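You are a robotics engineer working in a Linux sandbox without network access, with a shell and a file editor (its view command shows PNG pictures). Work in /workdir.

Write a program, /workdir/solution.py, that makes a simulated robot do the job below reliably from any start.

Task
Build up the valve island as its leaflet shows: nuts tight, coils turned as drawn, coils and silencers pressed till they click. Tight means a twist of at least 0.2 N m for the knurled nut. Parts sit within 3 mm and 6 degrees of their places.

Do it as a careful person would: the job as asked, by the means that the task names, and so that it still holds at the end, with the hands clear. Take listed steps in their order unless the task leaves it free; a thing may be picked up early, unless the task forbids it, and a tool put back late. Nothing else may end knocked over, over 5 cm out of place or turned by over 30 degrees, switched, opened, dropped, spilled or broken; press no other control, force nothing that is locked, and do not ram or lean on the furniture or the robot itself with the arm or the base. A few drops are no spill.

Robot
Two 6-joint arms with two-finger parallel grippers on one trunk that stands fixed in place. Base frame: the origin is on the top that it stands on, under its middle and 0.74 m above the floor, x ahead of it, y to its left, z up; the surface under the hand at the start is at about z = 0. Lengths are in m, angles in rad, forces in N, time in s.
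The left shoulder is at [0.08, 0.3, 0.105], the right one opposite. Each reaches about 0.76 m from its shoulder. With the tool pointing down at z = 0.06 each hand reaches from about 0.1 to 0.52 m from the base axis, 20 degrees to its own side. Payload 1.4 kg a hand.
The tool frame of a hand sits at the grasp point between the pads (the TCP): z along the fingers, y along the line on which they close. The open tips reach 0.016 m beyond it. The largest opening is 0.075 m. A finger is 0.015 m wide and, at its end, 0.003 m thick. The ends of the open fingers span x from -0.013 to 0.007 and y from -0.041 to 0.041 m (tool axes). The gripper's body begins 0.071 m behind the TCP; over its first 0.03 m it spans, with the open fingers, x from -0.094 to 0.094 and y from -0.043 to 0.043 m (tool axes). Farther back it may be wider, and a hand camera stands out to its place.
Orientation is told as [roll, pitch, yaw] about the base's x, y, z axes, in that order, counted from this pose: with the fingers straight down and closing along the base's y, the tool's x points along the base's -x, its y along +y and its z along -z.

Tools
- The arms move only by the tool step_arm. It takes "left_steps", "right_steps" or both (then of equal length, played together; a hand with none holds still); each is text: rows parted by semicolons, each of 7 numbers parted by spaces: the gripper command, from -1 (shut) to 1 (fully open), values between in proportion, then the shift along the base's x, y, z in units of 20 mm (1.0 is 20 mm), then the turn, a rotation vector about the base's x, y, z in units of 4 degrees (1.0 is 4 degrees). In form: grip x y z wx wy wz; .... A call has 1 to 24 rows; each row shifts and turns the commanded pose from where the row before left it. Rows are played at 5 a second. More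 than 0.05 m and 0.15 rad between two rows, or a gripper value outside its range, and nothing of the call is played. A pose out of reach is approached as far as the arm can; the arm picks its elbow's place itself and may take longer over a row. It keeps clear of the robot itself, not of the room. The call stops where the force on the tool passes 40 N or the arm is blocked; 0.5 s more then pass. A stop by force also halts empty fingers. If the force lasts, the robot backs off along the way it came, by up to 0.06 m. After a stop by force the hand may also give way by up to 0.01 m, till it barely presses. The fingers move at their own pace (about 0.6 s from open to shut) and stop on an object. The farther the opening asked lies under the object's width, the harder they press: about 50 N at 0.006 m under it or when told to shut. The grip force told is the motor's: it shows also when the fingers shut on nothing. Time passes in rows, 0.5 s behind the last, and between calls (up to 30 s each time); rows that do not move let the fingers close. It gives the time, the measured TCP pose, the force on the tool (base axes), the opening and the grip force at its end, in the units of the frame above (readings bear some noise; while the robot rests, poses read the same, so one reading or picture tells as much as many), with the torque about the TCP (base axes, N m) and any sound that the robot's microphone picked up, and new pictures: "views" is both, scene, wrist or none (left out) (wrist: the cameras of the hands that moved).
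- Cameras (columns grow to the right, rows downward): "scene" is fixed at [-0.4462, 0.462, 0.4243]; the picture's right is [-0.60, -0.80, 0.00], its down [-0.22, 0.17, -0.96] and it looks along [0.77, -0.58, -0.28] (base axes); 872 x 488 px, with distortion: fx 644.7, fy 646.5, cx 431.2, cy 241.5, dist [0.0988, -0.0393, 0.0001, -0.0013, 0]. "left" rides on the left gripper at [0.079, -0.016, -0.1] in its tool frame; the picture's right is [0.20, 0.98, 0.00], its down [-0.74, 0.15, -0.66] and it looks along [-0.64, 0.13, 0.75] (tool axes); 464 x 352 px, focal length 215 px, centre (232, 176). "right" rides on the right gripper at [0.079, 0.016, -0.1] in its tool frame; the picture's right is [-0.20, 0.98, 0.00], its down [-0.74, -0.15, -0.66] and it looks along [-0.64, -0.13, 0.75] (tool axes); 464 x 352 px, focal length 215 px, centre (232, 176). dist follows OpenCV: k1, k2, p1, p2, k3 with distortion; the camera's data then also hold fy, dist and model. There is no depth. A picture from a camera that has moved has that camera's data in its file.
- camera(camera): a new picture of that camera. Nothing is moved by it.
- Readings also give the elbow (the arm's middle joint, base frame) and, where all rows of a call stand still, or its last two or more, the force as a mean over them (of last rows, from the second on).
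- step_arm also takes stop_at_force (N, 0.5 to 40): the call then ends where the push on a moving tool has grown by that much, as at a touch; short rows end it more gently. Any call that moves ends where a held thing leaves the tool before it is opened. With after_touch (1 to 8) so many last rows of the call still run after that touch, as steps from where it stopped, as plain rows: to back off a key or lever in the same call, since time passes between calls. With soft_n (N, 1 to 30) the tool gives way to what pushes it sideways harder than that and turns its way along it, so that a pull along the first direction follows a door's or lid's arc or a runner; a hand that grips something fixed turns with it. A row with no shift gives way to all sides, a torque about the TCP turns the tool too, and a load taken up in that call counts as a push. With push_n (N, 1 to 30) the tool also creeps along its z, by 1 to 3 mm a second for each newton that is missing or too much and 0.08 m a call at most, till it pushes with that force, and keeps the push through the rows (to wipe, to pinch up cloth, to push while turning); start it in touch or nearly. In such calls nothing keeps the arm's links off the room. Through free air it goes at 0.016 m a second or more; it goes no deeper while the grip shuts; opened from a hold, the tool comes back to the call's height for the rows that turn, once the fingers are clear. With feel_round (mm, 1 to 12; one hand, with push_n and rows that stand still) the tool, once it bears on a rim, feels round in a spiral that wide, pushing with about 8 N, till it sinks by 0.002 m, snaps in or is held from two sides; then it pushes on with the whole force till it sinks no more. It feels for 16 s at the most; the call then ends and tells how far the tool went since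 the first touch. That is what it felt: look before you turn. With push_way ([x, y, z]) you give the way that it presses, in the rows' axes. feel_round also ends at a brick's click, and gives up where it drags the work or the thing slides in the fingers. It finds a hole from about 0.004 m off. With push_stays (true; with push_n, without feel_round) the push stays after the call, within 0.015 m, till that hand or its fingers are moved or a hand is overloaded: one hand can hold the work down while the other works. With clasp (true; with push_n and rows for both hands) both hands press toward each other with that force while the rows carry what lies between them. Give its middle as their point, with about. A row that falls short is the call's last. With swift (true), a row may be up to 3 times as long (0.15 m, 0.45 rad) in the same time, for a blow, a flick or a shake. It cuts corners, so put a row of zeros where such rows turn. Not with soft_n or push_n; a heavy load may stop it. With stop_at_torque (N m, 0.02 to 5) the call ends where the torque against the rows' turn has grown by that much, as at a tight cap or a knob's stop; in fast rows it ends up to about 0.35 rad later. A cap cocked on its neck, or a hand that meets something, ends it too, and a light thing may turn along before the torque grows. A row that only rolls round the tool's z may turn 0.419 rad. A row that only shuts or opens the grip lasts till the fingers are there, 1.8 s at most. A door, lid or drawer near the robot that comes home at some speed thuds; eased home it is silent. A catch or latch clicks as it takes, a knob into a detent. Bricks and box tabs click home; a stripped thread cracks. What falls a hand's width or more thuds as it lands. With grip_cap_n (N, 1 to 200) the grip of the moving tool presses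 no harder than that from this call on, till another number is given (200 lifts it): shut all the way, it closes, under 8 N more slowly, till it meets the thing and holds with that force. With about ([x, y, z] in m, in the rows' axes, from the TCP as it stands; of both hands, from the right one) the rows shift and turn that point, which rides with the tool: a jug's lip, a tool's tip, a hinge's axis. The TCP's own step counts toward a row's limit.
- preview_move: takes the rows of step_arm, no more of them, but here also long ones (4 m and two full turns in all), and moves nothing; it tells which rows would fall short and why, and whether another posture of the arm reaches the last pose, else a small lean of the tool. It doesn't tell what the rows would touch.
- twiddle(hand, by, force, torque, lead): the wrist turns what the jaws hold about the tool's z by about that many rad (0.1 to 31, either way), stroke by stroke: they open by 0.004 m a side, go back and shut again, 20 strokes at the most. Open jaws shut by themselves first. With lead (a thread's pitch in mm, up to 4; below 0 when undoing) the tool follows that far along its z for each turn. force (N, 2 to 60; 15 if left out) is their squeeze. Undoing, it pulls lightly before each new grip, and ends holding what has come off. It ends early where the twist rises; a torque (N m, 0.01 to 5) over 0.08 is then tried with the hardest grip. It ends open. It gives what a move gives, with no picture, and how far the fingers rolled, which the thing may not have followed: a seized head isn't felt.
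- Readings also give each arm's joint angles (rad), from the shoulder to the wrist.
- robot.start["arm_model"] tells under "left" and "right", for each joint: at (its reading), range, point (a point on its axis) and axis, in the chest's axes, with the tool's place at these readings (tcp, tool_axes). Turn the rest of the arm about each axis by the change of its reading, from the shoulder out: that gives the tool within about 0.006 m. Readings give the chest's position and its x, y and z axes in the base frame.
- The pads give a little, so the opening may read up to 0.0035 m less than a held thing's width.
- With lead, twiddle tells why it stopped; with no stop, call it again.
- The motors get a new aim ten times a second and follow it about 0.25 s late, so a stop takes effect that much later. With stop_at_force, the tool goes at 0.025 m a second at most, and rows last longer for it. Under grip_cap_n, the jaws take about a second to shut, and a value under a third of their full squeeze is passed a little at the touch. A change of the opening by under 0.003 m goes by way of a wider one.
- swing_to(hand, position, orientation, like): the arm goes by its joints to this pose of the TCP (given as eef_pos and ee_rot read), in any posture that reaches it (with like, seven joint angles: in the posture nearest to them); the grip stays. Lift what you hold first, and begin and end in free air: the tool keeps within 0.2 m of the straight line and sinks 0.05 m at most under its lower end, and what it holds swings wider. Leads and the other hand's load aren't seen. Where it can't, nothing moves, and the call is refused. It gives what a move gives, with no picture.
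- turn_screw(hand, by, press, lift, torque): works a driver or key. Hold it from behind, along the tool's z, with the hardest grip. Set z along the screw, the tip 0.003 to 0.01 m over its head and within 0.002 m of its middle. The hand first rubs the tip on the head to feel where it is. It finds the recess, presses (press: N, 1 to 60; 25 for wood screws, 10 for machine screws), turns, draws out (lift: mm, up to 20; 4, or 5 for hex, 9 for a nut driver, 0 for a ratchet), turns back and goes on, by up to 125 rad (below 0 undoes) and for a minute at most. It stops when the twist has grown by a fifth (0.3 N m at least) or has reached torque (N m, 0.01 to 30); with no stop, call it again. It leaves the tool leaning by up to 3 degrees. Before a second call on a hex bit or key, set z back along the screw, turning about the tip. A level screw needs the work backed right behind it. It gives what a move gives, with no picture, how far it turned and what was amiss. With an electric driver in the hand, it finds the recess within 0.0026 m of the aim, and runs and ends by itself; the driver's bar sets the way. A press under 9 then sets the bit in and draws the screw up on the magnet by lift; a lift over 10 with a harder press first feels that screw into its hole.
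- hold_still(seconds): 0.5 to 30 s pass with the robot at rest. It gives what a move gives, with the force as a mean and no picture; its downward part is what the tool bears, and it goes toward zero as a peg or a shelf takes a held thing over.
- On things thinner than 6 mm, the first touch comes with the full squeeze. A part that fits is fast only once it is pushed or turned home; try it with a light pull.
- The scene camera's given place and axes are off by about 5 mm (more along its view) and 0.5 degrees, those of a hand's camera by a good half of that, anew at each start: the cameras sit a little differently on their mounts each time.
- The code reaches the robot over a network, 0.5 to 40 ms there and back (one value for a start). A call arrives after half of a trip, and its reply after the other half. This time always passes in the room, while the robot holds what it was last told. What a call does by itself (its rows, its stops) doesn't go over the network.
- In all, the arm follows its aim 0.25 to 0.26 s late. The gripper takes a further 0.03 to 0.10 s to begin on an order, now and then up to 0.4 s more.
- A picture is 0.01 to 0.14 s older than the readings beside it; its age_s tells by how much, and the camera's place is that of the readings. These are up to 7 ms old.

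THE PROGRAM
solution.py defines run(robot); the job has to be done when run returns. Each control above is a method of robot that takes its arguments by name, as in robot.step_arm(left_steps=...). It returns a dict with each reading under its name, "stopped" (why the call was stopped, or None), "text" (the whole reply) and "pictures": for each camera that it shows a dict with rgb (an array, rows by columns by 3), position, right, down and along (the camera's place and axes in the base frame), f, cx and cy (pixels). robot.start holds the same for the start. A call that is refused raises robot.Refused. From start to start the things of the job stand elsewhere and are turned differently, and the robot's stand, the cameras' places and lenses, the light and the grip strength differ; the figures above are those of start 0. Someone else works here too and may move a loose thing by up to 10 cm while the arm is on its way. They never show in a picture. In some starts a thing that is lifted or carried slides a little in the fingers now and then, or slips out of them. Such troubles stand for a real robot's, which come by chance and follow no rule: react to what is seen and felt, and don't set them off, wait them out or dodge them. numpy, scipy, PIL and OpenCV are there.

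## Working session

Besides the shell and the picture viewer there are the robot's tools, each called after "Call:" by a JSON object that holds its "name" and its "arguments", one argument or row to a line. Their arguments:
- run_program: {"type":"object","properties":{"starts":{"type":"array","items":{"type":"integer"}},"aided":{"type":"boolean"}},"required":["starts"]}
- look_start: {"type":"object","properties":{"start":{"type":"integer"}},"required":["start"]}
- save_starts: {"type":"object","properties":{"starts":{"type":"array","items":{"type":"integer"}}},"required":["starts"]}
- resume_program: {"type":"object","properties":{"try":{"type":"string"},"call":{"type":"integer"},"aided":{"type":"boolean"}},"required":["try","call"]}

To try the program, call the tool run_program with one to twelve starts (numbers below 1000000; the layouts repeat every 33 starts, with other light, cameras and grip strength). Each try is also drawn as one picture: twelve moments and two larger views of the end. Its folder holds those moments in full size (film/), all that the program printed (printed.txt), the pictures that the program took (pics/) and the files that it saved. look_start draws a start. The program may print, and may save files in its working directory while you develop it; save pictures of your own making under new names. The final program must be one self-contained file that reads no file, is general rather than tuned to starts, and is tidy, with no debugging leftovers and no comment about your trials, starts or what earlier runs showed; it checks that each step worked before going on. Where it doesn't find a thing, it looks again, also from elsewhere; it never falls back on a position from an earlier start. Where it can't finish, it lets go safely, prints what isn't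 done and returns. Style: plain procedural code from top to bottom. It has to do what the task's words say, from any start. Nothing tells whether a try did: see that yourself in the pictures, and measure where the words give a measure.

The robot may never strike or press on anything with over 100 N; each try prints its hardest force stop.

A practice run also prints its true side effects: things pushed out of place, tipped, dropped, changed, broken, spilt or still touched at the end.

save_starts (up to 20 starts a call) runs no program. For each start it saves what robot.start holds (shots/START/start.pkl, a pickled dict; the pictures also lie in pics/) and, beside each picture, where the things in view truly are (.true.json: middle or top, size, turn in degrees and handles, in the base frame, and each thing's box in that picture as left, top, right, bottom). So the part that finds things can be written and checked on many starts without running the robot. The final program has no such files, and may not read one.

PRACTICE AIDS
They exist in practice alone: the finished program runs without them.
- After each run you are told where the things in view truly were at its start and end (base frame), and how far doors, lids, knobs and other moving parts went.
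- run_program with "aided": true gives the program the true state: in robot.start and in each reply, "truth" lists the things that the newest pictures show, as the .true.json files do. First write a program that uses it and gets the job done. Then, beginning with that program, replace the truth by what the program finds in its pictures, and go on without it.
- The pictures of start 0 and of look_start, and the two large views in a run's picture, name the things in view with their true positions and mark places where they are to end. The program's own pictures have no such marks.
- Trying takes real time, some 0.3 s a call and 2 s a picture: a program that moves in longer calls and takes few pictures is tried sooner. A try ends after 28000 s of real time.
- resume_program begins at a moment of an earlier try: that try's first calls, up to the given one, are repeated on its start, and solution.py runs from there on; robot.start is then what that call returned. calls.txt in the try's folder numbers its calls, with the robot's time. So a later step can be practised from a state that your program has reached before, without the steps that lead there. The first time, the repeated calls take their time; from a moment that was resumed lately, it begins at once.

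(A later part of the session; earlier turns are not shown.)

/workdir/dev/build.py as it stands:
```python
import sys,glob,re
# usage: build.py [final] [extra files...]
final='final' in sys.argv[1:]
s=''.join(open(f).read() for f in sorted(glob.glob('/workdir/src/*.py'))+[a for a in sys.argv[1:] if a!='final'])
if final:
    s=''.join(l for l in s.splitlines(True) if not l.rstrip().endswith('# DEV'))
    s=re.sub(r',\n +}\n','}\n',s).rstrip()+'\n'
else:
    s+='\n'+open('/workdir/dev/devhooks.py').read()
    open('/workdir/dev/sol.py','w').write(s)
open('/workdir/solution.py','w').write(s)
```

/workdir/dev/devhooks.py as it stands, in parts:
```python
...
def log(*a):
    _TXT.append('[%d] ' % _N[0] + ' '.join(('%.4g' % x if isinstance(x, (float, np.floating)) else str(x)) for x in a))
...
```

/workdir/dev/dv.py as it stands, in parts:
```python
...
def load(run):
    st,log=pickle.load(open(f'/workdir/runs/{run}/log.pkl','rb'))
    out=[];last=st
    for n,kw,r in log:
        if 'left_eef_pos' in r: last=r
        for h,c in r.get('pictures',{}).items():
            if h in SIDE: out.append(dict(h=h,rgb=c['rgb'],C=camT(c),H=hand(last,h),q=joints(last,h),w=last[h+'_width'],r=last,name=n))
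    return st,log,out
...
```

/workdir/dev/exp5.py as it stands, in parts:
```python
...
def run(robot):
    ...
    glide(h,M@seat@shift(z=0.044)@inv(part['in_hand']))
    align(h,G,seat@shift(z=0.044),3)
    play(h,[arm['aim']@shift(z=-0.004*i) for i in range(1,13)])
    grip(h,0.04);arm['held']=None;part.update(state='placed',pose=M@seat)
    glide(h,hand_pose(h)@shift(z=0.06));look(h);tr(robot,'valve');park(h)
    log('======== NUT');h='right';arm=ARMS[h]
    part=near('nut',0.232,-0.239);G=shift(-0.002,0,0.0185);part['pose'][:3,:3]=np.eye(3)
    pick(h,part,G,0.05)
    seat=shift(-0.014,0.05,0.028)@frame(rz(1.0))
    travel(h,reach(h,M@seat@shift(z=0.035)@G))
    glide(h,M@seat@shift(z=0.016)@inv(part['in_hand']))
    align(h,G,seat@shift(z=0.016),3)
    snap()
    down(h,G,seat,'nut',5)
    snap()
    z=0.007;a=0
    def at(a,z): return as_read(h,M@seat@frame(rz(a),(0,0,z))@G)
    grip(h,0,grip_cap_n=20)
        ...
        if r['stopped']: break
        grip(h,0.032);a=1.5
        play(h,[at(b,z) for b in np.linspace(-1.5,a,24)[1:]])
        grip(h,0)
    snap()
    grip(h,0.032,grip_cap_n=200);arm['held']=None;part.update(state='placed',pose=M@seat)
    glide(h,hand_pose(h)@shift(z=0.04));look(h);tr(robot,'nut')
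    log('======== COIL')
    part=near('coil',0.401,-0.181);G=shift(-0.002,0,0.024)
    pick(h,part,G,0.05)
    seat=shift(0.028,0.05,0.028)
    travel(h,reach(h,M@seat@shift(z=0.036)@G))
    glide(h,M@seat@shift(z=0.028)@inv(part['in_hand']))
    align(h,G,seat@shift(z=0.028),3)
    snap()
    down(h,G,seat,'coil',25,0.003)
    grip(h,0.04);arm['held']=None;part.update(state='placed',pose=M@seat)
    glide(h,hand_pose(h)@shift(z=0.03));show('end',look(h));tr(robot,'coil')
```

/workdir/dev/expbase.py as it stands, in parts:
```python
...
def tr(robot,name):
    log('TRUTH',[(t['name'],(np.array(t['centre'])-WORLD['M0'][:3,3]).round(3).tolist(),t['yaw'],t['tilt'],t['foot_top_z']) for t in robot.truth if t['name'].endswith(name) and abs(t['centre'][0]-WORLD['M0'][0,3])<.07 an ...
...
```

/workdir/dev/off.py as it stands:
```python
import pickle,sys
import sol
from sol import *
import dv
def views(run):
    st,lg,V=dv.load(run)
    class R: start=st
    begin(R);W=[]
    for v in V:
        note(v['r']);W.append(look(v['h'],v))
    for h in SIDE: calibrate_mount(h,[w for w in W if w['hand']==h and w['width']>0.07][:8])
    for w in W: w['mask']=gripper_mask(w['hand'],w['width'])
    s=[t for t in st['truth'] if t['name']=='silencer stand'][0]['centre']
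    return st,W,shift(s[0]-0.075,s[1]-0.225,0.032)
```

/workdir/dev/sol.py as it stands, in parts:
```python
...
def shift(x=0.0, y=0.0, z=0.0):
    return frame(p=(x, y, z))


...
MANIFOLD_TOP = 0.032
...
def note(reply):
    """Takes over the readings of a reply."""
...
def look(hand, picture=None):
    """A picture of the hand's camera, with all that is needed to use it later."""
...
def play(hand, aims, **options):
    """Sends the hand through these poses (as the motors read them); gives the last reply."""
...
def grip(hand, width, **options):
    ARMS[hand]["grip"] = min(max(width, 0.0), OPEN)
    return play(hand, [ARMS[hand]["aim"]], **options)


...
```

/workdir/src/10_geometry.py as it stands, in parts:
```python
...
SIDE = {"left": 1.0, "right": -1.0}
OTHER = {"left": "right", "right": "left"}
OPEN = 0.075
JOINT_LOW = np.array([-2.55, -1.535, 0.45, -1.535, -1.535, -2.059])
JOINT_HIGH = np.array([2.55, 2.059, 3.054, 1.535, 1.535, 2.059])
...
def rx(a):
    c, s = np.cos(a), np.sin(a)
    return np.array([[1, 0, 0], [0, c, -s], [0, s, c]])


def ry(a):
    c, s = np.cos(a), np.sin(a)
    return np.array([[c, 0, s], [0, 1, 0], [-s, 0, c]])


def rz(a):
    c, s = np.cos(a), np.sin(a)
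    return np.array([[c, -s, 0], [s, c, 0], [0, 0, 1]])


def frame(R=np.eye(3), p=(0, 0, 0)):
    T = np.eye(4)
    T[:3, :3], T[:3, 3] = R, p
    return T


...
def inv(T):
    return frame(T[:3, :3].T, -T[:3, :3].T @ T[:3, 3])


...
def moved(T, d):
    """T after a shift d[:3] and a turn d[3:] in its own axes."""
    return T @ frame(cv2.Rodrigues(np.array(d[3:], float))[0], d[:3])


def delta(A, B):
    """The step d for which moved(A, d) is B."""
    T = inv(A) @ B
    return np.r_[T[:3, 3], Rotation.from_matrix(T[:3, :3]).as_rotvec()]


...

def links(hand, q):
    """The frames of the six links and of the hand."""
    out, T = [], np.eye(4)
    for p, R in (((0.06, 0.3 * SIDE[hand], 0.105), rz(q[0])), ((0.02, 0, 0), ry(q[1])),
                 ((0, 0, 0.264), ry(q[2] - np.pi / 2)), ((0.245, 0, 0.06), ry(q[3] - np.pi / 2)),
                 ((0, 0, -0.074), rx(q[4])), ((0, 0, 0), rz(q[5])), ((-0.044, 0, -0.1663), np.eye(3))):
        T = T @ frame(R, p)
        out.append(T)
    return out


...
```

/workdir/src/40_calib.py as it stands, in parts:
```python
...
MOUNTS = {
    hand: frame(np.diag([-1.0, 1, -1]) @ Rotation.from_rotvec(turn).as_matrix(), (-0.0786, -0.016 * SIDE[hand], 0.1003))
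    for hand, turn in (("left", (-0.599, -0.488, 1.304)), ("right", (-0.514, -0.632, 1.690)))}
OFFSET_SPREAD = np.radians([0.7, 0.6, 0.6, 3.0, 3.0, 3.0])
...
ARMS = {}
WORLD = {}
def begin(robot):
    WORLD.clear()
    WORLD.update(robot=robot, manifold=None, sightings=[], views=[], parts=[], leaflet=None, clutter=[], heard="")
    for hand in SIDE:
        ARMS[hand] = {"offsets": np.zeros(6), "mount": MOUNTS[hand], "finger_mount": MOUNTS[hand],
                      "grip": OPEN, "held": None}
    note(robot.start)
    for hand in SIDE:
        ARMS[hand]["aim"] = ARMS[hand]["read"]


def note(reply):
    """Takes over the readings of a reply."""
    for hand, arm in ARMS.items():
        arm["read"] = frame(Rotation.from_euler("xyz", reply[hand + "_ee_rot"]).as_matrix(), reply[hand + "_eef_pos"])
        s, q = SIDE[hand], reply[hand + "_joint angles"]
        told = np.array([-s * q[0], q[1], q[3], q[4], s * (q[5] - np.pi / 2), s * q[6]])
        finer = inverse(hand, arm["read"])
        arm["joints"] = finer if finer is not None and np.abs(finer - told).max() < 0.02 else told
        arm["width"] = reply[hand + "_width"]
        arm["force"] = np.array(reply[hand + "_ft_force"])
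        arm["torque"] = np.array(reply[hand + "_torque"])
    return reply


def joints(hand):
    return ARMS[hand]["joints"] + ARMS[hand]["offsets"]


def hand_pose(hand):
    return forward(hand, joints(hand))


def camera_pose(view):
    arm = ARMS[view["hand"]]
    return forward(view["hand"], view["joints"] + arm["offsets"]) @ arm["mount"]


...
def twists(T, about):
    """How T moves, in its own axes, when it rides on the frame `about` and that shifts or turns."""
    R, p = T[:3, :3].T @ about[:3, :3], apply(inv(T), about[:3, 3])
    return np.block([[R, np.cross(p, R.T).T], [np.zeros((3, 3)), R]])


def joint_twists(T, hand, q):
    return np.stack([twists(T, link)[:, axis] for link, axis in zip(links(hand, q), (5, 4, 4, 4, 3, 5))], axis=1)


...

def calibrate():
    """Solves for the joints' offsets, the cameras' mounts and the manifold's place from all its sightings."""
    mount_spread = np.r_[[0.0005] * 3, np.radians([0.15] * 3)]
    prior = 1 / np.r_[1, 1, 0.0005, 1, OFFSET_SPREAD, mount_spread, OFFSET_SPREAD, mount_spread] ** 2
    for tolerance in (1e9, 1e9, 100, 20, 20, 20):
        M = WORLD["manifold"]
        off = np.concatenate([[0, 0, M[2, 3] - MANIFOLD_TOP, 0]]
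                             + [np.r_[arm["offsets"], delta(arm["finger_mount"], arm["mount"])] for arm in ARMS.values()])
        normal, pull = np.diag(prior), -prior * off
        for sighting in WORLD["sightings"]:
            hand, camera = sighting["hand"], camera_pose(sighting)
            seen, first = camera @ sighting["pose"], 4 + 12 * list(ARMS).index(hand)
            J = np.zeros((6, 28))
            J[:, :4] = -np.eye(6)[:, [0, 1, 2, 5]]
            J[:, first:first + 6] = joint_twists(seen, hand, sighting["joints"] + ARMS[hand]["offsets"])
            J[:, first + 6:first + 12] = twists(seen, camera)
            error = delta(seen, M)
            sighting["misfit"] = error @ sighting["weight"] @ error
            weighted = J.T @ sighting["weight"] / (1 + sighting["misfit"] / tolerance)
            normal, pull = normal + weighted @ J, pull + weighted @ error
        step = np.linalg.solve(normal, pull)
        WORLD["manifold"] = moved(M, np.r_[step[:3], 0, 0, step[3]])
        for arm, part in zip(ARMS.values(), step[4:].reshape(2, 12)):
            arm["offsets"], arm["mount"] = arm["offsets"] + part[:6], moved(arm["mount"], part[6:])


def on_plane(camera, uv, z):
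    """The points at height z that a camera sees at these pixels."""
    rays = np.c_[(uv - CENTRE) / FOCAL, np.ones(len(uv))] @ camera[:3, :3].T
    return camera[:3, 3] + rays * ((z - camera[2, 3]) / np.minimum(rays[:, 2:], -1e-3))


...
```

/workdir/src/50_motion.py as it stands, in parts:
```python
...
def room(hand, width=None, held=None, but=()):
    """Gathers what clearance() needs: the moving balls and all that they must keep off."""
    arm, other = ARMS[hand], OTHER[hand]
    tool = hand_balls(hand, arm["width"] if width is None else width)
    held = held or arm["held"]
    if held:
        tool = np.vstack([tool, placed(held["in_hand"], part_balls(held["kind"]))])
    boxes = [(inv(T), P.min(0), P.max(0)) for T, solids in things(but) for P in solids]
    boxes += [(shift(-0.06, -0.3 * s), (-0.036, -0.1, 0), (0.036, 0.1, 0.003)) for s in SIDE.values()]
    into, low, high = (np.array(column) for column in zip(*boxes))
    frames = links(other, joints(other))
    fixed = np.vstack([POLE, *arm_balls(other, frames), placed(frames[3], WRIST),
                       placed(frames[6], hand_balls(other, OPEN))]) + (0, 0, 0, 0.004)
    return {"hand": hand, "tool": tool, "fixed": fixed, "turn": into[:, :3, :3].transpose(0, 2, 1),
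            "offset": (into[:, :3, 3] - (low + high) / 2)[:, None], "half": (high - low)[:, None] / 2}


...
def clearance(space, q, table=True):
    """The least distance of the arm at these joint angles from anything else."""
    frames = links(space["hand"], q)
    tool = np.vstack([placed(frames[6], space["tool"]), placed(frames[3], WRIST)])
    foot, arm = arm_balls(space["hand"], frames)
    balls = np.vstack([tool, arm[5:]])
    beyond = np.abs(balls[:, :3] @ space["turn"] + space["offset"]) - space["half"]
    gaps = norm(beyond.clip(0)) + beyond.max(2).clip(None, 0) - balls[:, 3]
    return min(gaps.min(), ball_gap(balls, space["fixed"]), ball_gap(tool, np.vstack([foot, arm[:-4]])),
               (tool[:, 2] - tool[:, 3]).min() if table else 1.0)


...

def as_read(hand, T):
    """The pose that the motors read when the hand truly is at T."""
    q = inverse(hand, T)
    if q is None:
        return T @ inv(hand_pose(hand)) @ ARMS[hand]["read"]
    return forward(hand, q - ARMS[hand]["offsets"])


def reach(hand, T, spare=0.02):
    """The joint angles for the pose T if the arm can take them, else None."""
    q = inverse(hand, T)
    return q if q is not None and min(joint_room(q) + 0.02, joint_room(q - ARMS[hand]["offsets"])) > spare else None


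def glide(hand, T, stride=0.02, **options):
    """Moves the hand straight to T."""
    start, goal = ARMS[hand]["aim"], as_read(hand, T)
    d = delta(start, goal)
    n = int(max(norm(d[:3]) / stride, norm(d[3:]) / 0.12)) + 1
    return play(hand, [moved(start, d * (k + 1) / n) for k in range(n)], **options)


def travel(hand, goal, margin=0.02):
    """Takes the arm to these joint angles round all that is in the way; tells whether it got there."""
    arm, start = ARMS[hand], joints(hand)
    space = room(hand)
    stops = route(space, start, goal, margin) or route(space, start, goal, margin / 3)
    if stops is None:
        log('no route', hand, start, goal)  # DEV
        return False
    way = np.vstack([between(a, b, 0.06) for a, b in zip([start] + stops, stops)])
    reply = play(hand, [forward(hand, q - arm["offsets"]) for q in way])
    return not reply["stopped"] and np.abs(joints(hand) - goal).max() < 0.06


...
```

```bash
cd /workdir
python3 - <<'E'
import re
p='src/10_geometry.py';s=open(p).read()
a=s.index('def links(hand, q):')
s=s[:a]+'''def links(base, q):
    """The frames of the six links and of the hand."""
    out, T = [], np.eye(4)
    for p, R in ((base, rz(q[0])), ((0.02, 0, 0), ry(q[1])), ((0, 0, 0.264), ry(q[2] - np.pi / 2)),
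                 ((0.245, 0, 0.06), ry(q[3] - np.pi / 2)), ((0, 0, -0.074), rx(q[4])), ((0, 0, 0), rz(q[5])),
                 ((-0.044, 0, -0.1663), np.eye(3))):
        T = T @ frame(R, p)
        out.append(T)
    return out


def forward(base, q):
    return links(base, q)[-1]


def inverse(base, T):
    """The joint angles for one or many poses of the hand; NaN beyond the arm's length."""
    x, y, z = np.moveaxis(T[..., :3, :] @ (0.044, 0, 0.1663, 1) - base, -1, 0)
    turn = np.arctan2(y, x)
    R = np.moveaxis(T, (-2, -1), (0, 1))
    ahead, aside = np.cos(turn) * R[0] + np.sin(turn) * R[1], np.cos(turn) * R[1] - np.sin(turn) * R[0]
    pitch = np.arctan2(ahead[2], R[2, 2])
    r, z = np.hypot(x, y) - 0.02 + 0.074 * np.sin(pitch), z + 0.074 * np.cos(pitch)
    upper, fore = 0.264, np.hypot(0.245, 0.06)
    cosine = (r * r + z * z - upper ** 2 - fore ** 2) / (2 * upper * fore)
    bend = np.arccos(np.where(np.abs(cosine) > 1, np.nan, cosine))
    shoulder = np.arctan2(r, z) - np.arctan2(fore * np.sin(bend), upper + fore * cosine)
    elbow = bend + np.arctan2(0.06, 0.245)
    return np.stack([turn, shoulder, elbow, np.pi + pitch - shoulder - elbow,
                     -np.arcsin(np.clip(aside[2], -1, 1)), np.arctan2(aside[0], aside[1])], axis=-1)


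'''
s=s.replace('OPEN = 0.075\n','BASES = {hand: np.array([0.06, 0.3 * side, 0.105]) for hand, side in SIDE.items()}\nOPEN = 0.075\n')
open(p,'w').write(s)

p='src/40_calib.py';s=open(p).read()
s=s.replace('''{"offsets": np.zeros(6), "mount": MOUNTS[hand], "finger_mount": MOUNTS[hand],
                      "grip"''','''{"offsets": np.zeros(6), "base": BASES[hand], "mount": MOUNTS[hand],
                      "finger_mount": MOUNTS[hand], "grip"''')
s=s.replace('''    for hand in SIDE:
        ARMS[hand]["aim"] = ARMS[hand]["read"]
''','''    for arm in ARMS.values():
        arm.update(aim=arm["read"], home=arm["joints"])
''')
s=s.replace('''finer = inverse(hand, arm["read"])
        arm["joints"] = finer if finer is not None and np''','''finer = inverse(BASES[hand], arm["read"])
        arm["joints"] = finer if np''')
s=s.replace('return forward(hand, joints(hand))','return forward(ARMS[hand]["base"], joints(hand))')
s=s.replace('forward(view["hand"], view["joints"]','forward(arm["base"], view["joints"]')
s=s.replace('''    return np.stack([twists(T, link)[:, axis] for link, axis in zip(links(hand, q), (5, 4, 4, 4, 3, 5))], axis=1)''',
'''    axes = zip(links(ARMS[hand]["base"], q + ARMS[hand]["offsets"]), (5, 4, 4, 4, 3, 5))
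    return np.stack([twists(T, link)[:, axis] for link, axis in axes], axis=1)''')
a=s.index('def calibrate():');b=s.index('def on_plane')
s=s[:a]+'''def calibrate():
    """Solves for the manifold's place and each arm's joint offsets, base and camera mount from all sightings."""
    unit, mount_spread = np.eye(34), np.r_[[0.0005] * 3, np.radians([0.15] * 3)]
    rows = {hand: np.split(unit[first:first + 15], [6, 9]) for hand, first in zip(ARMS, (4, 19))}
    for tolerance in (1e9, 1e9, 100, 20, 20, 20):
        M = WORLD["manifold"]
        terms = [(unit[:4], np.array([0, 0, MANIFOLD_TOP - M[2, 3], 0]), np.diag([1, 1, 0.0002 ** -2, 1]))]
        for hand, arm in ARMS.items():
            offsets, base, mount = rows[hand]
            home = frame(p=forward(arm["base"], arm["home"] + arm["offsets"])[:3, 3])
            terms += [(offsets, -arm["offsets"], np.diag(OFFSET_SPREAD ** -2)),
                      (mount, delta(arm["mount"], arm["finger_mount"]), np.diag(mount_spread ** -2)),
                      (base + joint_twists(home, hand, arm["home"])[:3] @ offsets,
                       (forward(BASES[hand], arm["home"]) - home)[:3, 3], np.eye(3) / 0.003 ** 2)]
        for sighting in WORLD["sightings"]:
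            offsets, base, mount = rows[sighting["hand"]]
            camera = camera_pose(sighting)
            seen = camera @ sighting["pose"]
            J = (joint_twists(seen, sighting["hand"], sighting["joints"]) @ offsets + twists(seen, camera) @ mount
                 + twists(seen, np.eye(4))[:, :3] @ base - np.eye(6)[:, [0, 1, 2, 5]] @ unit[:4])
            error = delta(seen, M)
            sighting["misfit"] = error @ sighting["weight"] @ error
            terms.append((J, error, sighting["weight"] / (1 + sighting["misfit"] / tolerance)))
        step = np.linalg.solve(sum(J.T @ W @ J for J, _, W in terms), sum(J.T @ W @ error for J, error, W in terms))
        WORLD["manifold"] = moved(M, np.r_[step[:3], 0, 0, step[3]])
        for hand, arm in ARMS.items():
            offsets, base, mount = (block @ step for block in rows[hand])
            arm.update(offsets=arm["offsets"] + offsets, base=arm["base"] + base, mount=moved(arm["mount"], mount))


'''+s[b:]
open(p,'w').write(s)

p='src/50_motion.py';s=open(p).read()
s=s.replace('links(other, joints(other))','links(ARMS[other]["base"], joints(other))')
s=s.replace('links(space["hand"], q)','links(ARMS[space["hand"]]["base"], q)')
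a=s.index('def as_read');b=s.index('def glide')
s=s[:a]+'''def as_read(hand, T):
    """The pose that the motors read when the hand truly is at T."""
    q = inverse(ARMS[hand]["base"], T)
    if np.isnan(q).any():
        return T @ inv(hand_pose(hand)) @ ARMS[hand]["read"]
    return forward(BASES[hand], q - ARMS[hand]["offsets"])


def leeway(hand, T):
    """How far the joints stay from their limits at one or many poses; below zero out of reach."""
    q = inverse(ARMS[hand]["base"], T)
    both = np.stack([q, q - ARMS[hand]["offsets"]])
    return np.nan_to_num(np.minimum(both - JOINT_LOW, JOINT_HIGH - both).min(axis=(0, -1)), nan=-1.0)


def reach(hand, T, spare=0.01):
    """The joint angles for the pose T if the arm can take them, else None."""
    return inverse(ARMS[hand]["base"], T) if leeway(hand, T) > spare else None


'''+s[b:]
s=s.replace('forward(hand, q - arm["offsets"]) for','forward(BASES[hand], q - arm["offsets"]) for')
open(p,'w').write(s)
E
sed -i 's/@frame(rz(1.0))/@frame(rz(1.0))/; s/travel(h,reach(h,M@seat@shift(z=0.035)@G))/travel(h,reach(h,M@seat@shift(z=0.024)@G))/; s/travel(h,reach(h,M@seat@shift(z=0.036)@G))/travel(h,reach(h,M@seat@shift(z=0.036)@G))/; s/G=shift(-0.002,0,0.024)/G=shift(0,0,0.016)@frame(ry(-0.3))@shift(-0.002,0,0.008)/' dev/exp5.py; python3 dev/build.py dev/expbase.py dev/exp5.py
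```

```text
(no output)
```

Call:
{"name": "run_program", "arguments": {
  "starts": [9],
  "aided": true
}}

```text
start 9: the program ran to its end; ended at 469 s after 230 calls; force stops 0; side effects: none; picture: runs/008_start9/film.png
truly, at the start (base frame, m): blue valve middle [0.267, 0.205, 0.026], turned -99.0 degrees; yellow valve middle [0.195, 0.296, 0.026], turned 73.0 degrees; red valve middle [0.394, 0.347, 0.026], turned 171.0 degrees; knurled nut middle [0.379, -0.11, 0.008], turned -50.0 degrees; solenoid coil middle [0.401, -0.181, 0.013], turned -57.0 degrees; knurled nut middle [0.232, -0.239, 0.008], turned -76.0 degrees; solenoid coil middle [0.173, -0.199, 0.013], turned 64.0 degrees; solenoid coil middle [0.191, -0.413, 0.013], turned -109.0 degrees; silencer middle [0.175, 0.041, 0.022], turned 65.0 degrees; silencer middle [0.476, 0.231, 0.022], turned -29.0 degrees; silencer stand middle [0.365, 0.205, 0.009], turned -90.0 degrees; leaflet middle [0.591, -0.126, 0.133], turned -97.0 degrees; notebook middle [0.64, 0.45, 0.007], turned -82.0 degrees
truly, at the end (base frame, m): blue valve middle [0.29, 0.031, 0.058], turned -89.0 degrees; yellow valve middle [0.195, 0.296, 0.026], turned 73.0 degrees; red valve middle [0.394, 0.347, 0.026], turned 171.0 degrees; knurled nut middle [0.379, -0.11, 0.008], turned -50.0 degrees; solenoid coil middle [0.326, 0.031, 0.073], turned -90.0 degrees; knurled nut middle [0.276, 0.03, 0.068], turned -37.0 degrees; solenoid coil middle [0.173, -0.199, 0.013], turned 64.0 degrees; solenoid coil middle [0.191, -0.413, 0.013], turned -109.0 degrees; silencer middle [0.175, 0.041, 0.022], turned 65.0 degrees; silencer middle [0.476, 0.231, 0.022], turned -29.0 degrees; silencer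 stand middle [0.365, 0.205, 0.009], turned -90.0 degrees; leaflet middle [0.591, -0.126, 0.133], turned -97.0 degrees
```

```bash
cd /workdir && d=$(ls -d runs/* | tail -1); grep ' M \[' $d/log.txt | cut -c1-200; sed 's/  */ /g' $d/log.txt | awk '/======== NUT/{p=1} p' | grep -v -E 'play right (1|23) .*w 0.03' | cut -c1-200 | head -150
```

```text
[36] M [1.9 1.7 0.  0.  0.  0.1] [array([ 0.42, -0.15,  0.42, -4.44, -0.66,  4.85]), array([-0.4 ,  0.45, -0.03, -1.19,  0.45,  0.72])] [ 4.5  5.4  1.9  3.7  1.5  1.6  1.1  1.6  1.1  1.5  1.5  2.   2.
[58] ======== NUT
[59] play right 24 {} lag [-0.1 0.1 -0.5 -0.1 0.2 -0.1] F [0.7 0.6 0.5] T [-0.01 0.03 0.06] w 0.075 0.1
[60] play right 1 {} lag [-0.2 -0.4 -0.7 0.1 0.1 -0.1] F [-0.2 0.1 0.6] T [-0.01 0.01 -0.01] w 0.075 0
[61] part nut [-2.1 -2.7 0. -0. 0. 0. ] 0.8068 1
[62] play right 2 {} lag [ 0.7 0.1 -0.4 0.1 0. -0.2] F [0.2 1.4 0.8] T [ 0. 0.02 -0.04] w 0.05 0.1
[63] part nut [ 0.2 -0.6 -0.1 -0. 0.1 0. ] 0.65 1
[64] play right 2 {} lag [ 0.6 0.5 0.3 0.1 0. -0.2] F [ 0.2 -0.4 0.4] T [-0.02 0.05 -0.02] w 0.05 0.1
[65] play right 1 {} lag [ 0.8 0.5 0. 0.1 0. -0.2] F [-0.7 0. -0.4] T [ 0. 0. -0.02] w 0.0248 53.2
[65] in hand by kin [-0.8 -0.5 0. -0.1 -0. 0.2]
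[66] in hand [-0.4 0. -0.9 -0. 1.2 0.2] 0.8286 0.5882 sd [ 0.9 0.5 1. 2. 1.4 57.3]
[67] play right 3 {} lag [ 1.8 0.5 -0.8 0.1 0. -0.1] F [-1.1 -0.7 -1.2] T [ 0. -0.01 0.04] w 0.0248 52.7
[68] in hand [-0. -0. -1.5 -0. 1.8 0.2] 0.5652 0.5897 sd [ 3.1 0.7 3.1 2. 2.7 57.3]
[69] play right 24 {} lag [ 0.4 -0.5 -0.4 0. -0.1 -0.3] F [3.1 4.3 1.2] T [-0.04 0.03 -0.01] w 0.0248 52.8
[70] play right 4 {} lag [-0.1 -1. 0.3 0. -0.3 -0.3] F [0.7 2.2 1.1] T [-0.05 0.02 -0.02] w 0.0248 52.9
[71] play right 1 {} lag [ 0.7 0. -0.7 -0.1 0. -0.1] F [3.4 3.4 1.2] T [-0.01 0.02 -0.01] w 0.0248 52.9
[72] in hand [ 0.4 -0.1 -2. -0.1 1.6 0.2] 0.7681 0.6 sd [ 1.1 0.5 1.2 1.6 1.2 57.3]
[72] align manifold vs kin [-0.6 0.7 1.1 0.1 -0.1 0.1] 0.9257 486 PART vs goal [ 1.1 -1.1 -2.4 -0.1 0. -0.2]
[73] play right 1 {} lag [ 1.2 -0.7 -1.6 -0.2 0. -0.1] F [-0.4 -0.2 -1.8] T [ 0.03 -0.01 -0.03] w 0.0248 52.3
[74] in hand [ 0.6 -0.1 -2.2 -0.1 1.5 0.2] 0.7826 0.6 sd [ 1.4 0.5 1.5 1.7 1.4 57.3]
[74] align manifold vs kin [-0.8 0.8 0.9 0.1 -0.1 0.2] 0.9167 484 PART vs goal [ 0.8 -1. -0.9 -0.2 -0.2 -0.2]
[75] play right 1 {} lag [ 1. -0.8 -0.9 0.1 -0.3 -0.3] F [3.4 4.5 1.3] T [-0.02 -0.02 -0.05] w 0.0248 52.9
[76] in hand [ 0.7 -0.1 -2.3 -0.1 1.4 0.2] 0.8406 0.6 sd [ 1.4 0.5 1.5 1.8 1.4 57.3]
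[76] align manifold vs kin [ 0.2 0.3 1. 0.3 0. -0. ] 0.9093 491 PART vs goal [ 0.1 1.1 0. 0. -0.3 -0. ]
[77] play right 1 {} lag [ 1.1 -0.4 0.2 0.1 -0.3 -0.3] F [2.7 5. 0.7] T [-0.06 0.01 0.01] w 0.0248 53.6
[77] kin [ 0.4 1.4 15.4 0.2 -0.5 -0.1]
[78] play right 1 {} lag [ 0.5 -0. 0.9 0. -0.1 -0.2] F [2.2 2.5 0.3] T [0. 0. 0.] w 0.0248 53.5
[78] kin [-0.3 1.8 13.1 0.2 -0.4 0.1]
[79] play right 1 {} lag [ 1.6 -0.8 0.2 -0.1 -0.4 -0.3] F [1.5 1.9 1.5] T [-0.01 -0.03 0. ] w 0.0248 53
[79] kin [ 0.8 1. 9.5 -0. -0.7 -0.1]
[80] play right 1 {} lag [ 2.1 -1.2 0.4 -0.1 -0.5 -0.3] F [-1.6 -3. -0.7] T [-0.05 0.02 -0.02] w 0.0248 52.8
[80] kin [ 1.4 0.6 6.7 -0. -0.8 -0. ]
[81] play right 1 {} lag [ 2.3 -1.1 3. -0.1 -0.7 -0.3] F [3.5 6. 8.5] T [-0.11 0.03 -0.04] w 0.0248 53
[81] kin [ 1.6 0.6 6.3 -0. -0.9 -0.1]
[82] TRUTH [('knurled nut', [-0.014, 0.05, 0.044], -19.0, 0, [0.067, 0.084])]
[83] play right 1 {'grip_cap_n': 20} lag [ 2.3 -1.1 3. -0.2 -0.8 -0.3] F [3.2 3.6 5.9] T [-0.06 -0.02 0.01] w 0.025 21.5
[84] play right 12 {'stop_at_torque': 0.3} lag [-0.6 0.2 1.2 0.2 0. 0.1] F [2.2 2.7 4.3] T [-0.07 0.04 0.02] w 0.025 22.6
[84] stroke 0 120.5 z 0.0067 [ 0.2 0.6 8. 0.2 -0.2 -85.9]
[85] TRUTH [('knurled nut', [-0.014, 0.05, 0.043], -104.0, 0, [0.067, 0.083])]
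[88] play right 1 {} lag [-0.6 -0.5 0.3 -0.2 0.2 -0.2] F [3.4 4.8 1.9] T [-0.01 0.08 0.04] w 0.0254 15.6
[89] play right 23 {'stop_at_torque': 0.3} lag [-0.8 -0. -1. -0.2 0.4 0.3] F [-3.2 -1.4 -0.7] T [ 0.07 -0.11 0.07] w 0.0254 15.8
[89] stroke 1 134.3 z 0.006101 [ -0.2 0.9 5.1 0.1 0.5 -85.6]
[90] TRUTH [('knurled nut', [-0.014, 0.05, 0.043], 85.0, 0, [0.067, 0.083])]
[93] play right 1 {} lag [-0.2 -0.6 -0.3 -0.2 -0.1 -0.3] F [ 2.1 4.5 -0.6] T [-0.02 -0.02 0.04] w 0.0255 15.9
[94] play right 23 {'stop_at_torque': 0.3} lag [-1. -0.1 -1. -0.4 0.1 0.2] F [ 3.2 4.4 -0.4] T [0.08 0.05 0.06] w 0.0255 16.3
[94] stroke 2 147.9 z 0.005502 [ -0.3 1.1 4.5 -0.2 0.4 -85.8]
[95] TRUTH [('knurled nut', [-0.014, 0.05, 0.042], -83.0, 0, [0.066, 0.082])]
[98] play right 1 {} lag [-0.7 -0.7 0.2 -0.1 -0.1 -0.2] F [-2. -1.2 0.3] T [-0.01 0.01 -0.02] w 0.0252 15.9
[99] play right 23 {'stop_at_torque': 0.3} lag [-0.8 0. -0.8 -0. 0.4 0.3] F [1.6 2.3 0.1] T [-0.06 0.11 0.02] w 0.0252 15.7
[99] stroke 3 161.8 z 0.004903 [ -0. 1. 4.1 0.3 0.3 -85.6]
[100] TRUTH [('knurled nut', [-0.014, 0.05, 0.041], 106.0, 0, [0.065, 0.081])]
[103] play right 1 {} lag [-0.4 -0.8 1.1 -0.1 0.1 -0.2] F [1.9 4.5 2.1] T [-0.03 0.04 -0.07] w 0.0254 16.3
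[104] play right 23 {'stop_at_torque': 0.3} lag [-1.3 0. -0.2 -0.2 0.5 0.4] F [2. 1.7 0.6] T [ 0.12 -0.04 0.03] w 0.0254 15.8
[104] stroke 4 174.8 z 0.004304 [ -0.2 1.4 4.1 0.2 0.6 -85.5]
[105] TRUTH [('knurled nut', [-0.014, 0.05, 0.041], -65.0, 0, [0.065, 0.081])]
[108] play right 1 {} lag [-0.4 -0.7 0.3 -0.1 -0.1 -0.3] F [2.5 4.3 1.4] T [-0.01 0.03 0.05] w 0.0255 15.3
[109] play right 23 {'stop_at_torque': 0.3} lag [-1. 0.1 -0.3 -0.2 0.5 0.2] F [2.5 4.9 0.3] T [-0.08 0.03 0.05] w 0.0254 15.9
[109] stroke 5 188 z 0.003705 [ -0.1 1.1 3.4 0.2 0.6 -85.8]
[110] TRUTH [('knurled nut', [-0.014, 0.05, 0.04], 126.0, 0, [0.064, 0.08])]
[113] play right 1 {} lag [-0.1 -0.6 1.4 -0.3 0.1 -0.3] F [3.2 5. 2.2] T [-0.08 0.09 0. ] w 0.0252 16.1
[114] play right 23 {'stop_at_torque': 0.3} lag [-0.4 0.1 0.2 -0.2 0.2 0.6] F [ 2.1 5.2 -1. ] T [-0.13 0.01 0.06] w 0.0252 15.6
[114] stroke 6 201.7 z 0.003107 [ 0. 0.5 3.3 -0.1 0.3 -85.4]
[115] TRUTH [('knurled nut', [-0.014, 0.05, 0.04], -44.0, 0, [0.064, 0.08])]
[118] play right 1 {} lag [-1.1 -0.7 0.6 0.2 0.2 -0.3] F [-3.1 -4.4 -1.4] T [ 0.15 -0.06 0.01] w 0.0254 15.8
[119] play right 23 {'stop_at_torque': 0.3} lag [-1.5 0.2 -0.2 -0.4 0.5 0.4] F [ 2.1 4.6 -0.6] T [-0.03 -0.02 0.02] w 0.0254 15.3
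[119] stroke 7 215 z 0.002508 [ -0. 1.7 2.3 0.1 0.7 -85.6]
[120] TRUTH [('knurled nut', [-0.014, 0.05, 0.039], 145.0, 0, [0.063, 0.079])]
[123] play right 1 {} lag [-0.1 -0.6 1.1 -0.3 0.1 -0.1] F [2.3 4.1 1.2] T [-0.04 0.09 0.03] w 0.0254 15.7
[124] play right 23 {'stop_at_torque': 0.3} lag [-0.8 -0.1 0.2 -0. 0.5 0.7] F [ 1.3 4.2 -0.6] T [-0.03 -0.04 0.07] w 0.0254 16
[124] stroke 8 228.8 z 0.001911 [ -0.1 0.9 2.1 0.3 0.4 -85.2]
[125] TRUTH [('knurled nut', [-0.014, 0.05, 0.038], -24.0, 0, [0.062, 0.079])]
[128] play right 1 {} lag [-0.4 -0.4 0.7 -0.2 0. -0.3] F [3.4 4.3 0.9] T [-0.11 0.07 0.02] w 0.0252 15.6
[129] play right 23 {'stop_at_torque': 0.3} lag [-1.2 -0.1 0. -0.1 0.5 0.3] F [2.9 4.4 0.1] T [-0.04 0.03 0.08] w 0.0252 15.4
[129] stroke 9 242.3 z 0.001312 [ -0.2 1.4 1.3 0.3 0.5 -85.6]
[130] TRUTH [('knurled nut', [-0.014, 0.05, 0.038], 165.0, 0, [0.062, 0.078])]
[133] play right 1 {} lag [-1.4 -0.6 0.4 -0. -0. -0.3] F [-0.9 1.1 0.1] T [-0.06 0.04 0.01] w 0.0254 16
[134] play right 23 {'stop_at_torque': 0.3} lag [-0.9 -0.1 -0.3 -0.2 0.4 0.5] F [ 1. 5. -0.6] T [-0.04 0.01 0.08] w 0.0254 16
[134] stroke 10 255.1 z 0.0007137 [ -0.2 1.1 0.4 0.1 0.5 -85.5]
[135] TRUTH [('knurled nut', [-0.014, 0.05, 0.037], -5.0, 0, [0.061, 0.077])]
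[138] play right 1 {} lag [-0.6 -0.4 1.2 -0.2 -0.1 -0.2] F [2.9 5.8 0.5] T [-0.13 0.14 -0.06] w 0.0254 15.9
[139] play right 23 {'stop_at_torque': 0.3} lag [-1.1 0.2 0.4 -0.1 0.4 0.1] F [2.5 5.1 0.3] T [-0.14 0.05 -0.01] w 0.0254 16.3
[139] stroke 11 268.4 z 0.0001141 [ 0.1 1.2 0.5 0.2 0.3 -85.8]
[140] TRUTH [('knurled nut', [-0.014, 0.05, 0.037], -174.0, 0, [0.061, 0.077])]
[143] play right 1 {} lag [ 0.3 -0.4 0.8 -0.1 -0.1 -0.2] F [ 0.6 -0.3 0.5] T [ 0.08 -0.01 -0.01] w 0.0252 15.8
[144] play right 23 {'stop_at_torque': 0.3} lag [-0.7 -0.1 0.1 -0.1 0.3 0.4] F [3.7 5. 0.3] T [-0.12 0.04 0.06] w 0.0252 15.6
[144] stroke 12 281.4 z 0 [ -0.1 0.8 -0.4 0.2 0.3 -85.5]
[145] TRUTH [('knurled nut', [-0.014, 0.05, 0.036], 16.0, 0, [0.06, 0.076])]
[148] play right 1 {} lag [-0.9 -0.6 1.9 -0.3 0.1 -0.2] F [2. 4.1 2.5] T [-0.09 0.07 0.01] w 0.0254 15.4
[149] play right 23 {'stop_at_torque': 0.3} lag [ 0.7 -0.4 0.5 0.2 -0.2 1.1] F [2.7 2.5 1.1] T [-0.09 0.04 0.14] w 0.0253 16.2
[149] stroke 13 297.9 z 0 [ -0.3 -0.8 -0.1 -0. -0.3 -84.8]
[150] TRUTH [('knurled nut', [-0.014, 0.05, 0.036], -29.0, 0, [0.06, 0.076])]
[153] play right 1 {} lag [-1.1 -0.4 1. -0.2 0. -0.3] F [-1.5 -2.5 0.9] T [ 0.12 -0.08 0. ] w 0.0254 16.4
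[154] play right 23 {'stop_at_torque': 0.3} lag [ 0.6 0.1 1. -0.1 -0. 0.9] F [1.9 2. 1. ] T [ 0.02 -0.03 0.16] w 0.0253 15.5
[154] stroke 14 315.6 z 0 [ 0.1 -0.6 0.4 -0.1 0. -85.1]
[155] TRUTH [('knurled nut', [-0.014, 0.05, 0.036], -31.0, 0, [0.06, 0.076])]
[158] play right 1 {} lag [-1.2 -0.7 2.2 -0.3 0. -0.3] F [2.8 4.8 2.1] T [-0.09 0.13 0.01] w 0.0254 15.9
[159] play right 23 {'stop_at_torque': 0.3} lag [ 0.7 0. 1. 0.1 -0.3 1.1] F [2.2 2.6 2.5] T [ 0.02 -0.04 0.19] w 0.0254 15.9
[159] stroke 15 331.8 z 0 [ 0.2 -0.8 0.4 -0.2 -0.3 -84.8]
[160] TRUTH [('knurled nut', [-0.014, 0.05, 0.036], -32.0, 0, [0.06, 0.076])]
[163] play right 1 {} lag [-0.4 -0.5 1.9 -0.1 0. -0.3] F [-2. -4.4 0. ] T [ 0.13 -0.11 -0.04] w 0.0254 16.1
[164] play right 23 {'stop_at_torque': 0.3} lag [ 0.5 -0.1 1.4 -0.1 -0.2 0.8] F [2. 2. 0.4] T [-0.1 0.11 0.12] w 0.0253 15.2
[164] stroke 16 347.6 z 0 [ 0. -0.6 0.8 -0.2 -0.1 -85.1]
[165] TRUTH [('knurled nut', [-0.014, 0.05, 0.036], -33.0, 0, [0.06, 0.076])]
[168] play right 1 {} lag [-0.4 -0.6 1.8 -0.3 0. -0.2] F [2.5 5. 2.9] T [-0.12 0.1 0.02] w 0.0254 16.3
[169] play right 23 {'stop_at_torque': 0.3} lag [ 1.5 -0.1 1.1 0.1 -0.2 1.2] F [2. 1.6 1.6] T [ 0.03 -0.12 0.13] w 0.0253 15.4
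[169] stroke 17 363.4 z 0 [ 0.1 -1.6 0.5 -0.1 -0.2 -84.8]
[170] TRUTH [('knurled nut', [-0.014, 0.05, 0.036], -34.0, 0, [0.06, 0.076])]
[173] play right 1 {} lag [-0.7 -0.5 1.5 0. -0. -0.6] F [-2.3 -4.7 0.8] T [ 0.08 -0.13 -0.02] w 0.0255 16.2
[174] play right 23 {'stop_at_torque': 0.3} lag [ 0.9 0.1 1.3 -0.1 -0.4 1.2] F [2.9 2.9 1.1] T [ 0.06 -0.02 0.17] w 0.0253 15.6
[174] stroke 18 379.7 z 0 [ 0.2 -1. 0.7 -0.3 -0.2 -84.7]
[175] TRUTH [('knurled nut', [-0.014, 0.05, 0.036], -35.0, 0, [0.06, 0.076])]
[178] play right 1 {} lag [-0.7 -0.8 1. -0.1 0. -0.3] F [ 2. 1.7 -0.4] T [0.04 0.02 0.02] w 0.0255 15.6
[179] play right 23 {'stop_at_torque': 0.3} lag [ 1.3 -0.1 1.4 0. -0.2 1. ] F [2.8 3. 1.2] T [-0.01 -0.02 0.15] w 0.0253 16.1
[179] stroke 19 395.9 z 0 [ 0. -1.3 0.8 -0.1 -0.2 -85. ]
[180] TRUTH [('knurled nut', [-0.014, 0.05, 0.036], -36.0, 0, [0.06, 0.076])]
[183] play right 1 {} lag [-0.4 -0.5 2.6 -0.1 0.1 -0.2] F [-0.8 -4.6 0.3] T [ 0.16 -0.09 -0.07] w 0.0255 15.6
[184] play right 23 {'stop_at_torque': 0.3} lag [ 1. -0.1 1.6 -0.2 -0.2 1.1] F [0.5 0.3 0.2] T [ 0.11 -0.01 0.14] w 0.0253 16.8
[184] stroke 20 412.1 z 0 [ 0. -1.1 1. -0.4 -0. -84.8]
[185] TRUTH [('knurled nut', [-0.014, 0.05, 0.036], -36.0, 0, [0.06, 0.076])]
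[188] play right 1 {} lag [-0.2 -0.6 2.5 -0.2 0.1 0. ] F [3.1 5. 3.2] T [-0.04 0.14 -0.05] w 0.0255 15.7
[189] play right 23 {'stop_at_torque': 0.3} lag [ 0.8 -0.2 1.7 -0.1 -0.5 1.2] F [2.7 2.1 1.1] T [ 0.01 -0.05 0.14] w 0.0253 16.2
[189] stroke 21 429 z 0 [ -0. -1. 1.1 -0.4 -0.4 -84.7]
[190] TRUTH [('knurled nut', [-0.014, 0.05, 0.036], -37.0, 0, [0.06, 0.076])]
[193] play right 1 {} lag [-0.4 -0.5 1.4 -0.1 0.1 -0.3] F [-0.1 -2.5 0.2] T [ 0.02 -0.09 -0.04] w 0.0254 15.5
[195] play right 3 {} lag [-1.6 -0.8 2.5 0. -0. 0. ] F [-1.3 -3.4 -1.7] T [0.02 0.01 0. ] w 0.0324 0.1
[196] TRUTH [('knurled nut', [-0.014, 0.05, 0.036], -37.0, 0, [0.06, 0.076])]
[196] ======== COIL
[197] play right 21 {} lag [ 0.4 -1.4 1.2 -0.1 0.2 0.3] F [2.7 0.6 1. ] T [0. 0. 0.01] w 0.0324 0
[198] part coil [-2.3 -1. -1.6 -0. 0.1 -0.2] 0.9843 1
[199] play right 2 {} lag [ 0. -1. 2.3 0.1 0.2 -0.2] F [-0.6 0.4 1.3] T [-0.04 0.02 -0.02] w 0.0504 0
[200] part coil [ 0.1 -0.4 -2. -0. 0.1 -0.2] 0.9416 1
[201] play right 2 {} lag [ 0.9 -1.1 1.3 -0. -0.2 -0.1] F [0. 0.5 1.6] T [-0.02 0.05 0.01] w 0.0504 0.2
[202] play right 1 {} lag [ 0.9 -0.7 1.3 0. -0.1 0. ] F [1.4 0.2 2. ] T [-0.02 0.01 0.02] w 0.0274 53
[202] in hand by kin [-0.5 0.8 -1.5 -0. 0.1 -0. ]
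[203] in hand [ 0.5 -0.1 -4. -0.2 0.6 0.2] 0.8868 0.6424 sd [0.6 0.2 0.4 0.7 0.6 0.6]
[204] play right 3 {} lag [-0. -0.6 0.3 0. 0.1 0. ] F [ 1.3 -0.3 -2.7] T [-0.01 -0.06 0. ] w 0.0274 53.3
[205] in hand [ 0.6 -0.1 -4.2 -0.2 1.3 0.2] 0.8932 0.6319 sd [0.6 0.2 0.4 0.6 0.6 0.5]
[206] play right 22 {} lag [ 0.8 -1.5 1.9 0. 0.1 0.1] F [3.2 5. 0.3] T [-0.01 0.03 0.01] w 0.0274 52.7
[207] play right 1 {} lag [ 1.7 -1.4 0.5 0.1 0.3 -0.1] F [ 0.9 -0.4 -1. ] T [0.02 0.03 0.03] w 0.0274 52.7
[208] in hand [ 0.6 -0.1 -4.2 -0.2 1.4 0.2] 0.8738 0.6319 sd [0.6 0.2 0.4 0.6 0.6 0.5]
[208] align manifold vs kin [-0.1 0.7 0.9 0.1 -0.2 0. ] 0.8945 390 PART vs goal [ 1.6 -2.1 0. 0. 0.6 -0.2]
[209] play right 1 {} lag [ 2. -0.7 1.2 -0.1 0.2 -0.1] F [2.7 4.3 1.4] T [-0.04 0.03 0.03] w 0.0274 52.7
[210] in hand [ 0.6 -0.1 -4.2 -0.2 1.3 0.2] 0.9126 0.6319 sd [0.6 0.2 0.4 0.6 0.6 0.5]
[210] align manifold vs kin [ 0. 0.7 1.2 0.1 -0.3 0. ] 0.8874 394 PART vs goal [ 0.1 0.6 0.3 -0.2 -0.1 -0. ]
[211] play right 1 {} lag [ 1.2 -0.4 1.3 -0.2 0.2 0. ] F [1.6 2.2 0.8] T [-0.01 0. 0.01] w 0.0274 53
[212] in hand [ 0.6 -0.1 -4.2 -0.1 1.4 0.1] 0.8932 0.6319 sd [0.6 0.2 0.4 0.6 0.6 0.5]
[212] align manifold vs kin [-0.2 0.9 0.9 0.1 -0.2 0.2] 0.877 392 PART vs goal [-0.7 0.4 0.3 -0.2 -0.1 -0.1]
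[213] play right 1 {} lag [ 0.6 -0.9 1.8 -0.3 0.2 0. ] F [2.7 3.9 0.9] T [-0.06 0.05 0.01] w 0.0274 52.8
[213] kin [-2. 0.6 26.7 -0.1 -0.2 0. ]
[214] play right 1 {} lag [ 0.8 -0.8 2.5 -0.3 0.2 0. ] F [2.2 3.2 2.2] T [-0.03 0.06 0.02] w 0.0274 52.3
[214] kin [-2. 0.7 24.4 -0.1 -0.2 0. ]
```

```bash
cd /workdir && d=runs/008_start9; sed 's/  */ /g' $d/log.txt | tail -28 | cut -c1-150; cat >> dev/expbase.py <<'E'
def restore(robot,run,n):
    import pickle
    A,W=pickle.loads(pickle.load(open(f'/workdir/runs/{run}/log.pkl','rb'))[4][n])
    ARMS.update(A);WORLD.update(W);WORLD['robot']=robot;WORLD['views']=[]
    for a in ARMS.values():
        if a['held']: a['held']=[p for p in WORLD['parts'] if p['state']=='held'][0]
    if 'left_eef_pos' in robot.start: note(robot.start)
E
cat > dev/exp6.py <<'E'
def run(robot):
    restore(robot,'008_start9',193);h='right';arm=ARMS[h];M=WORLD['manifold']
    G=shift(-0.002,0,0.0185);seat=shift(-0.014,0.05,0.028)@frame(rz(1.0))
    def at(a,z=0): return as_read(h,M@seat@frame(rz(a),(0,0,z))@G)
    a=1.5
    for cap,tq,step in ((30,.15,.135),(30,.25,.05),(40,.25,.05),(40,.3,.135),(200,.3,.03),(200,.3,.135),(200,2,.05),(200,2,.135),(200,2,.135)):
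        grip(h,0.032);play(h,[at(b) for b in np.linspace(a,1.5,24)[1:]])
        grip(h,0,grip_cap_n=cap)
        r=play(h,[at(1.5-step*i) for i in range(1,13)],stop_at_torque=tq)
        d=delta(M@seat,hand_pose(h)@inv(G));a=d[5];log('>>>',cap,tq,step,'turned',1.5-a);look(h);tr(robot,'nut')
E
python3 -c "
import pickle;print(pickle.load(open('runs/008_start9/log.pkl','rb'))[4].keys())"; python3 dev/build.py dev/expbase.py dev/exp6.py; sed -n '190,196p' runs/008_start9/calls.txt | cut -c1-100
```

```text
[216] play right 1 {} lag [ 2.7 -1.3 6.9 -0. -0.1 -0.1] F [0.2 1.7 9.4] T [ 0. -0.02 0. ] w 0.0274 52.9
[216] kin [-1.4 0.4 23.3 0.1 -0.6 0. ]
[217] play right 1 {} lag [ 4.1 -0.5 7.1 0.1 -0.6 -0.2] F [1.6 0.1 2.3] T [-0.02 0.04 0.01] w 0.0274 53.3
[217] kin [-0. 1.3 21. 0.3 -1. -0. ]
[218] play right 1 {} lag [ 3.3 -0.1 3.6 -0. -0.5 -0.1] F [-0.3 -0.6 -0.1] T [-0.02 -0.02 -0.02] w 0.0274 52.7
[218] kin [ 0.3 1.4 14.3 0.1 -1. 0. ]
[219] play right 1 {} lag [ 3.5 -0. 3.8 -0.1 -0.5 -0.1] F [-0.2 -0.7 1.4] T [-0.05 -0.01 -0.01] w 0.0274 53
[219] kin [ 0.4 1.5 11.6 0. -1. -0. ]
[220] play right 1 {} lag [ 3.1 0.1 3.2 -0.1 -0.5 -0.1] F [ 0. -0.3 1.5] T [-0.01 0.02 -0.05] w 0.0274 52.9
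[220] kin [ 0.3 1.6 7.9 0. -1. -0. ]
[221] play right 1 {} lag [ 3.2 0.1 2.7 -0.1 -0.5 -0.1] F [0.2 0. 1.2] T [-0.02 0. 0.02] w 0.0274 52.7
[221] kin [ 0.5 1.5 4.4 0. -1. -0. ]
[222] play right 1 {} lag [ 3.4 0.1 2.8 -0.1 -0.5 -0.1] F [ 0.3 -0.1 1.3] T [-0.03 0.03 -0.02] w 0.0274 53.5
[222] kin [ 0.7 1.5 1.6 0. -1. -0. ]
[223] <step_arm> {'heard': 'snap'}
[223] play right 1 {} lag [ 3.6 -0.1 4. -0.2 -0.4 -0.2] F [2.6 2.5 7.6] T [-0.26 0.41 0. ] w 0.0274 53.5
[223] kin [ 0.4 1.3 -0.2 0. -0.9 -0.1]
[224] play right 1 {} lag [ 4.7 -0.6 6.4 0.1 -0.6 -0.2] F [ 0.9 0.8 10.5] T [-0.53 0.34 -0.07] w 0.0274 53.1
[224] kin [ 0.7 1. -0.5 0.3 -1. -0. ]
[225] play right 1 {} lag [ 5.6 -0.3 8.3 0.2 -0.7 -0.2] F [ 1.7 2.8 15. ] T [-0.59 0.32 -0.12] w 0.0274 53.2
[225] kin [ 1.1 1.4 -1.4 0.4 -1.2 -0. ]
[226] play right 1 {} lag [ 6. -0.4 10.5 0.4 -1.1 -0.3] F [-0.2 1.3 19.6] T [-0.41 0.41 -0.06] w 0.0274 53
[226] kin [ 0.8 1.4 -2.1 0.6 -1.6 -0. ]
[227] TRUTH [('solenoid coil', [0.036, 0.051, 0.041], -90.0, 1, [0.06, 0.087])]
[228] play right 1 {} lag [ 7. -0.6 10.6 0.3 -1.1 -0.3] F [-1.3 -1.1 -0.5] T [ 0.01 -0.04 -0.01] w 0.0404 0.1
[229] play right 3 {} lag [ 1. -0.6 1.1 0.3 0.3 0.2] F [ 0.2 -0.2 -1.7] T [ 0.02 -0.02 0.02] w 0.0404 0.2
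[230] TRUTH [('solenoid coil', [0.036, 0.051, 0.041], -90.0, 0, [0.06, 0.086])]
[230] real s 320 cpu 7.388
dict_keys([76, 82, 193, 212])
190 429.1 s camera
191 430.5 s step_arm
192 435.6 s step_arm
193 437.0 s step_arm
194 437.9 s step_arm
195 439.1 s step_arm
196 439.1 s camera
```

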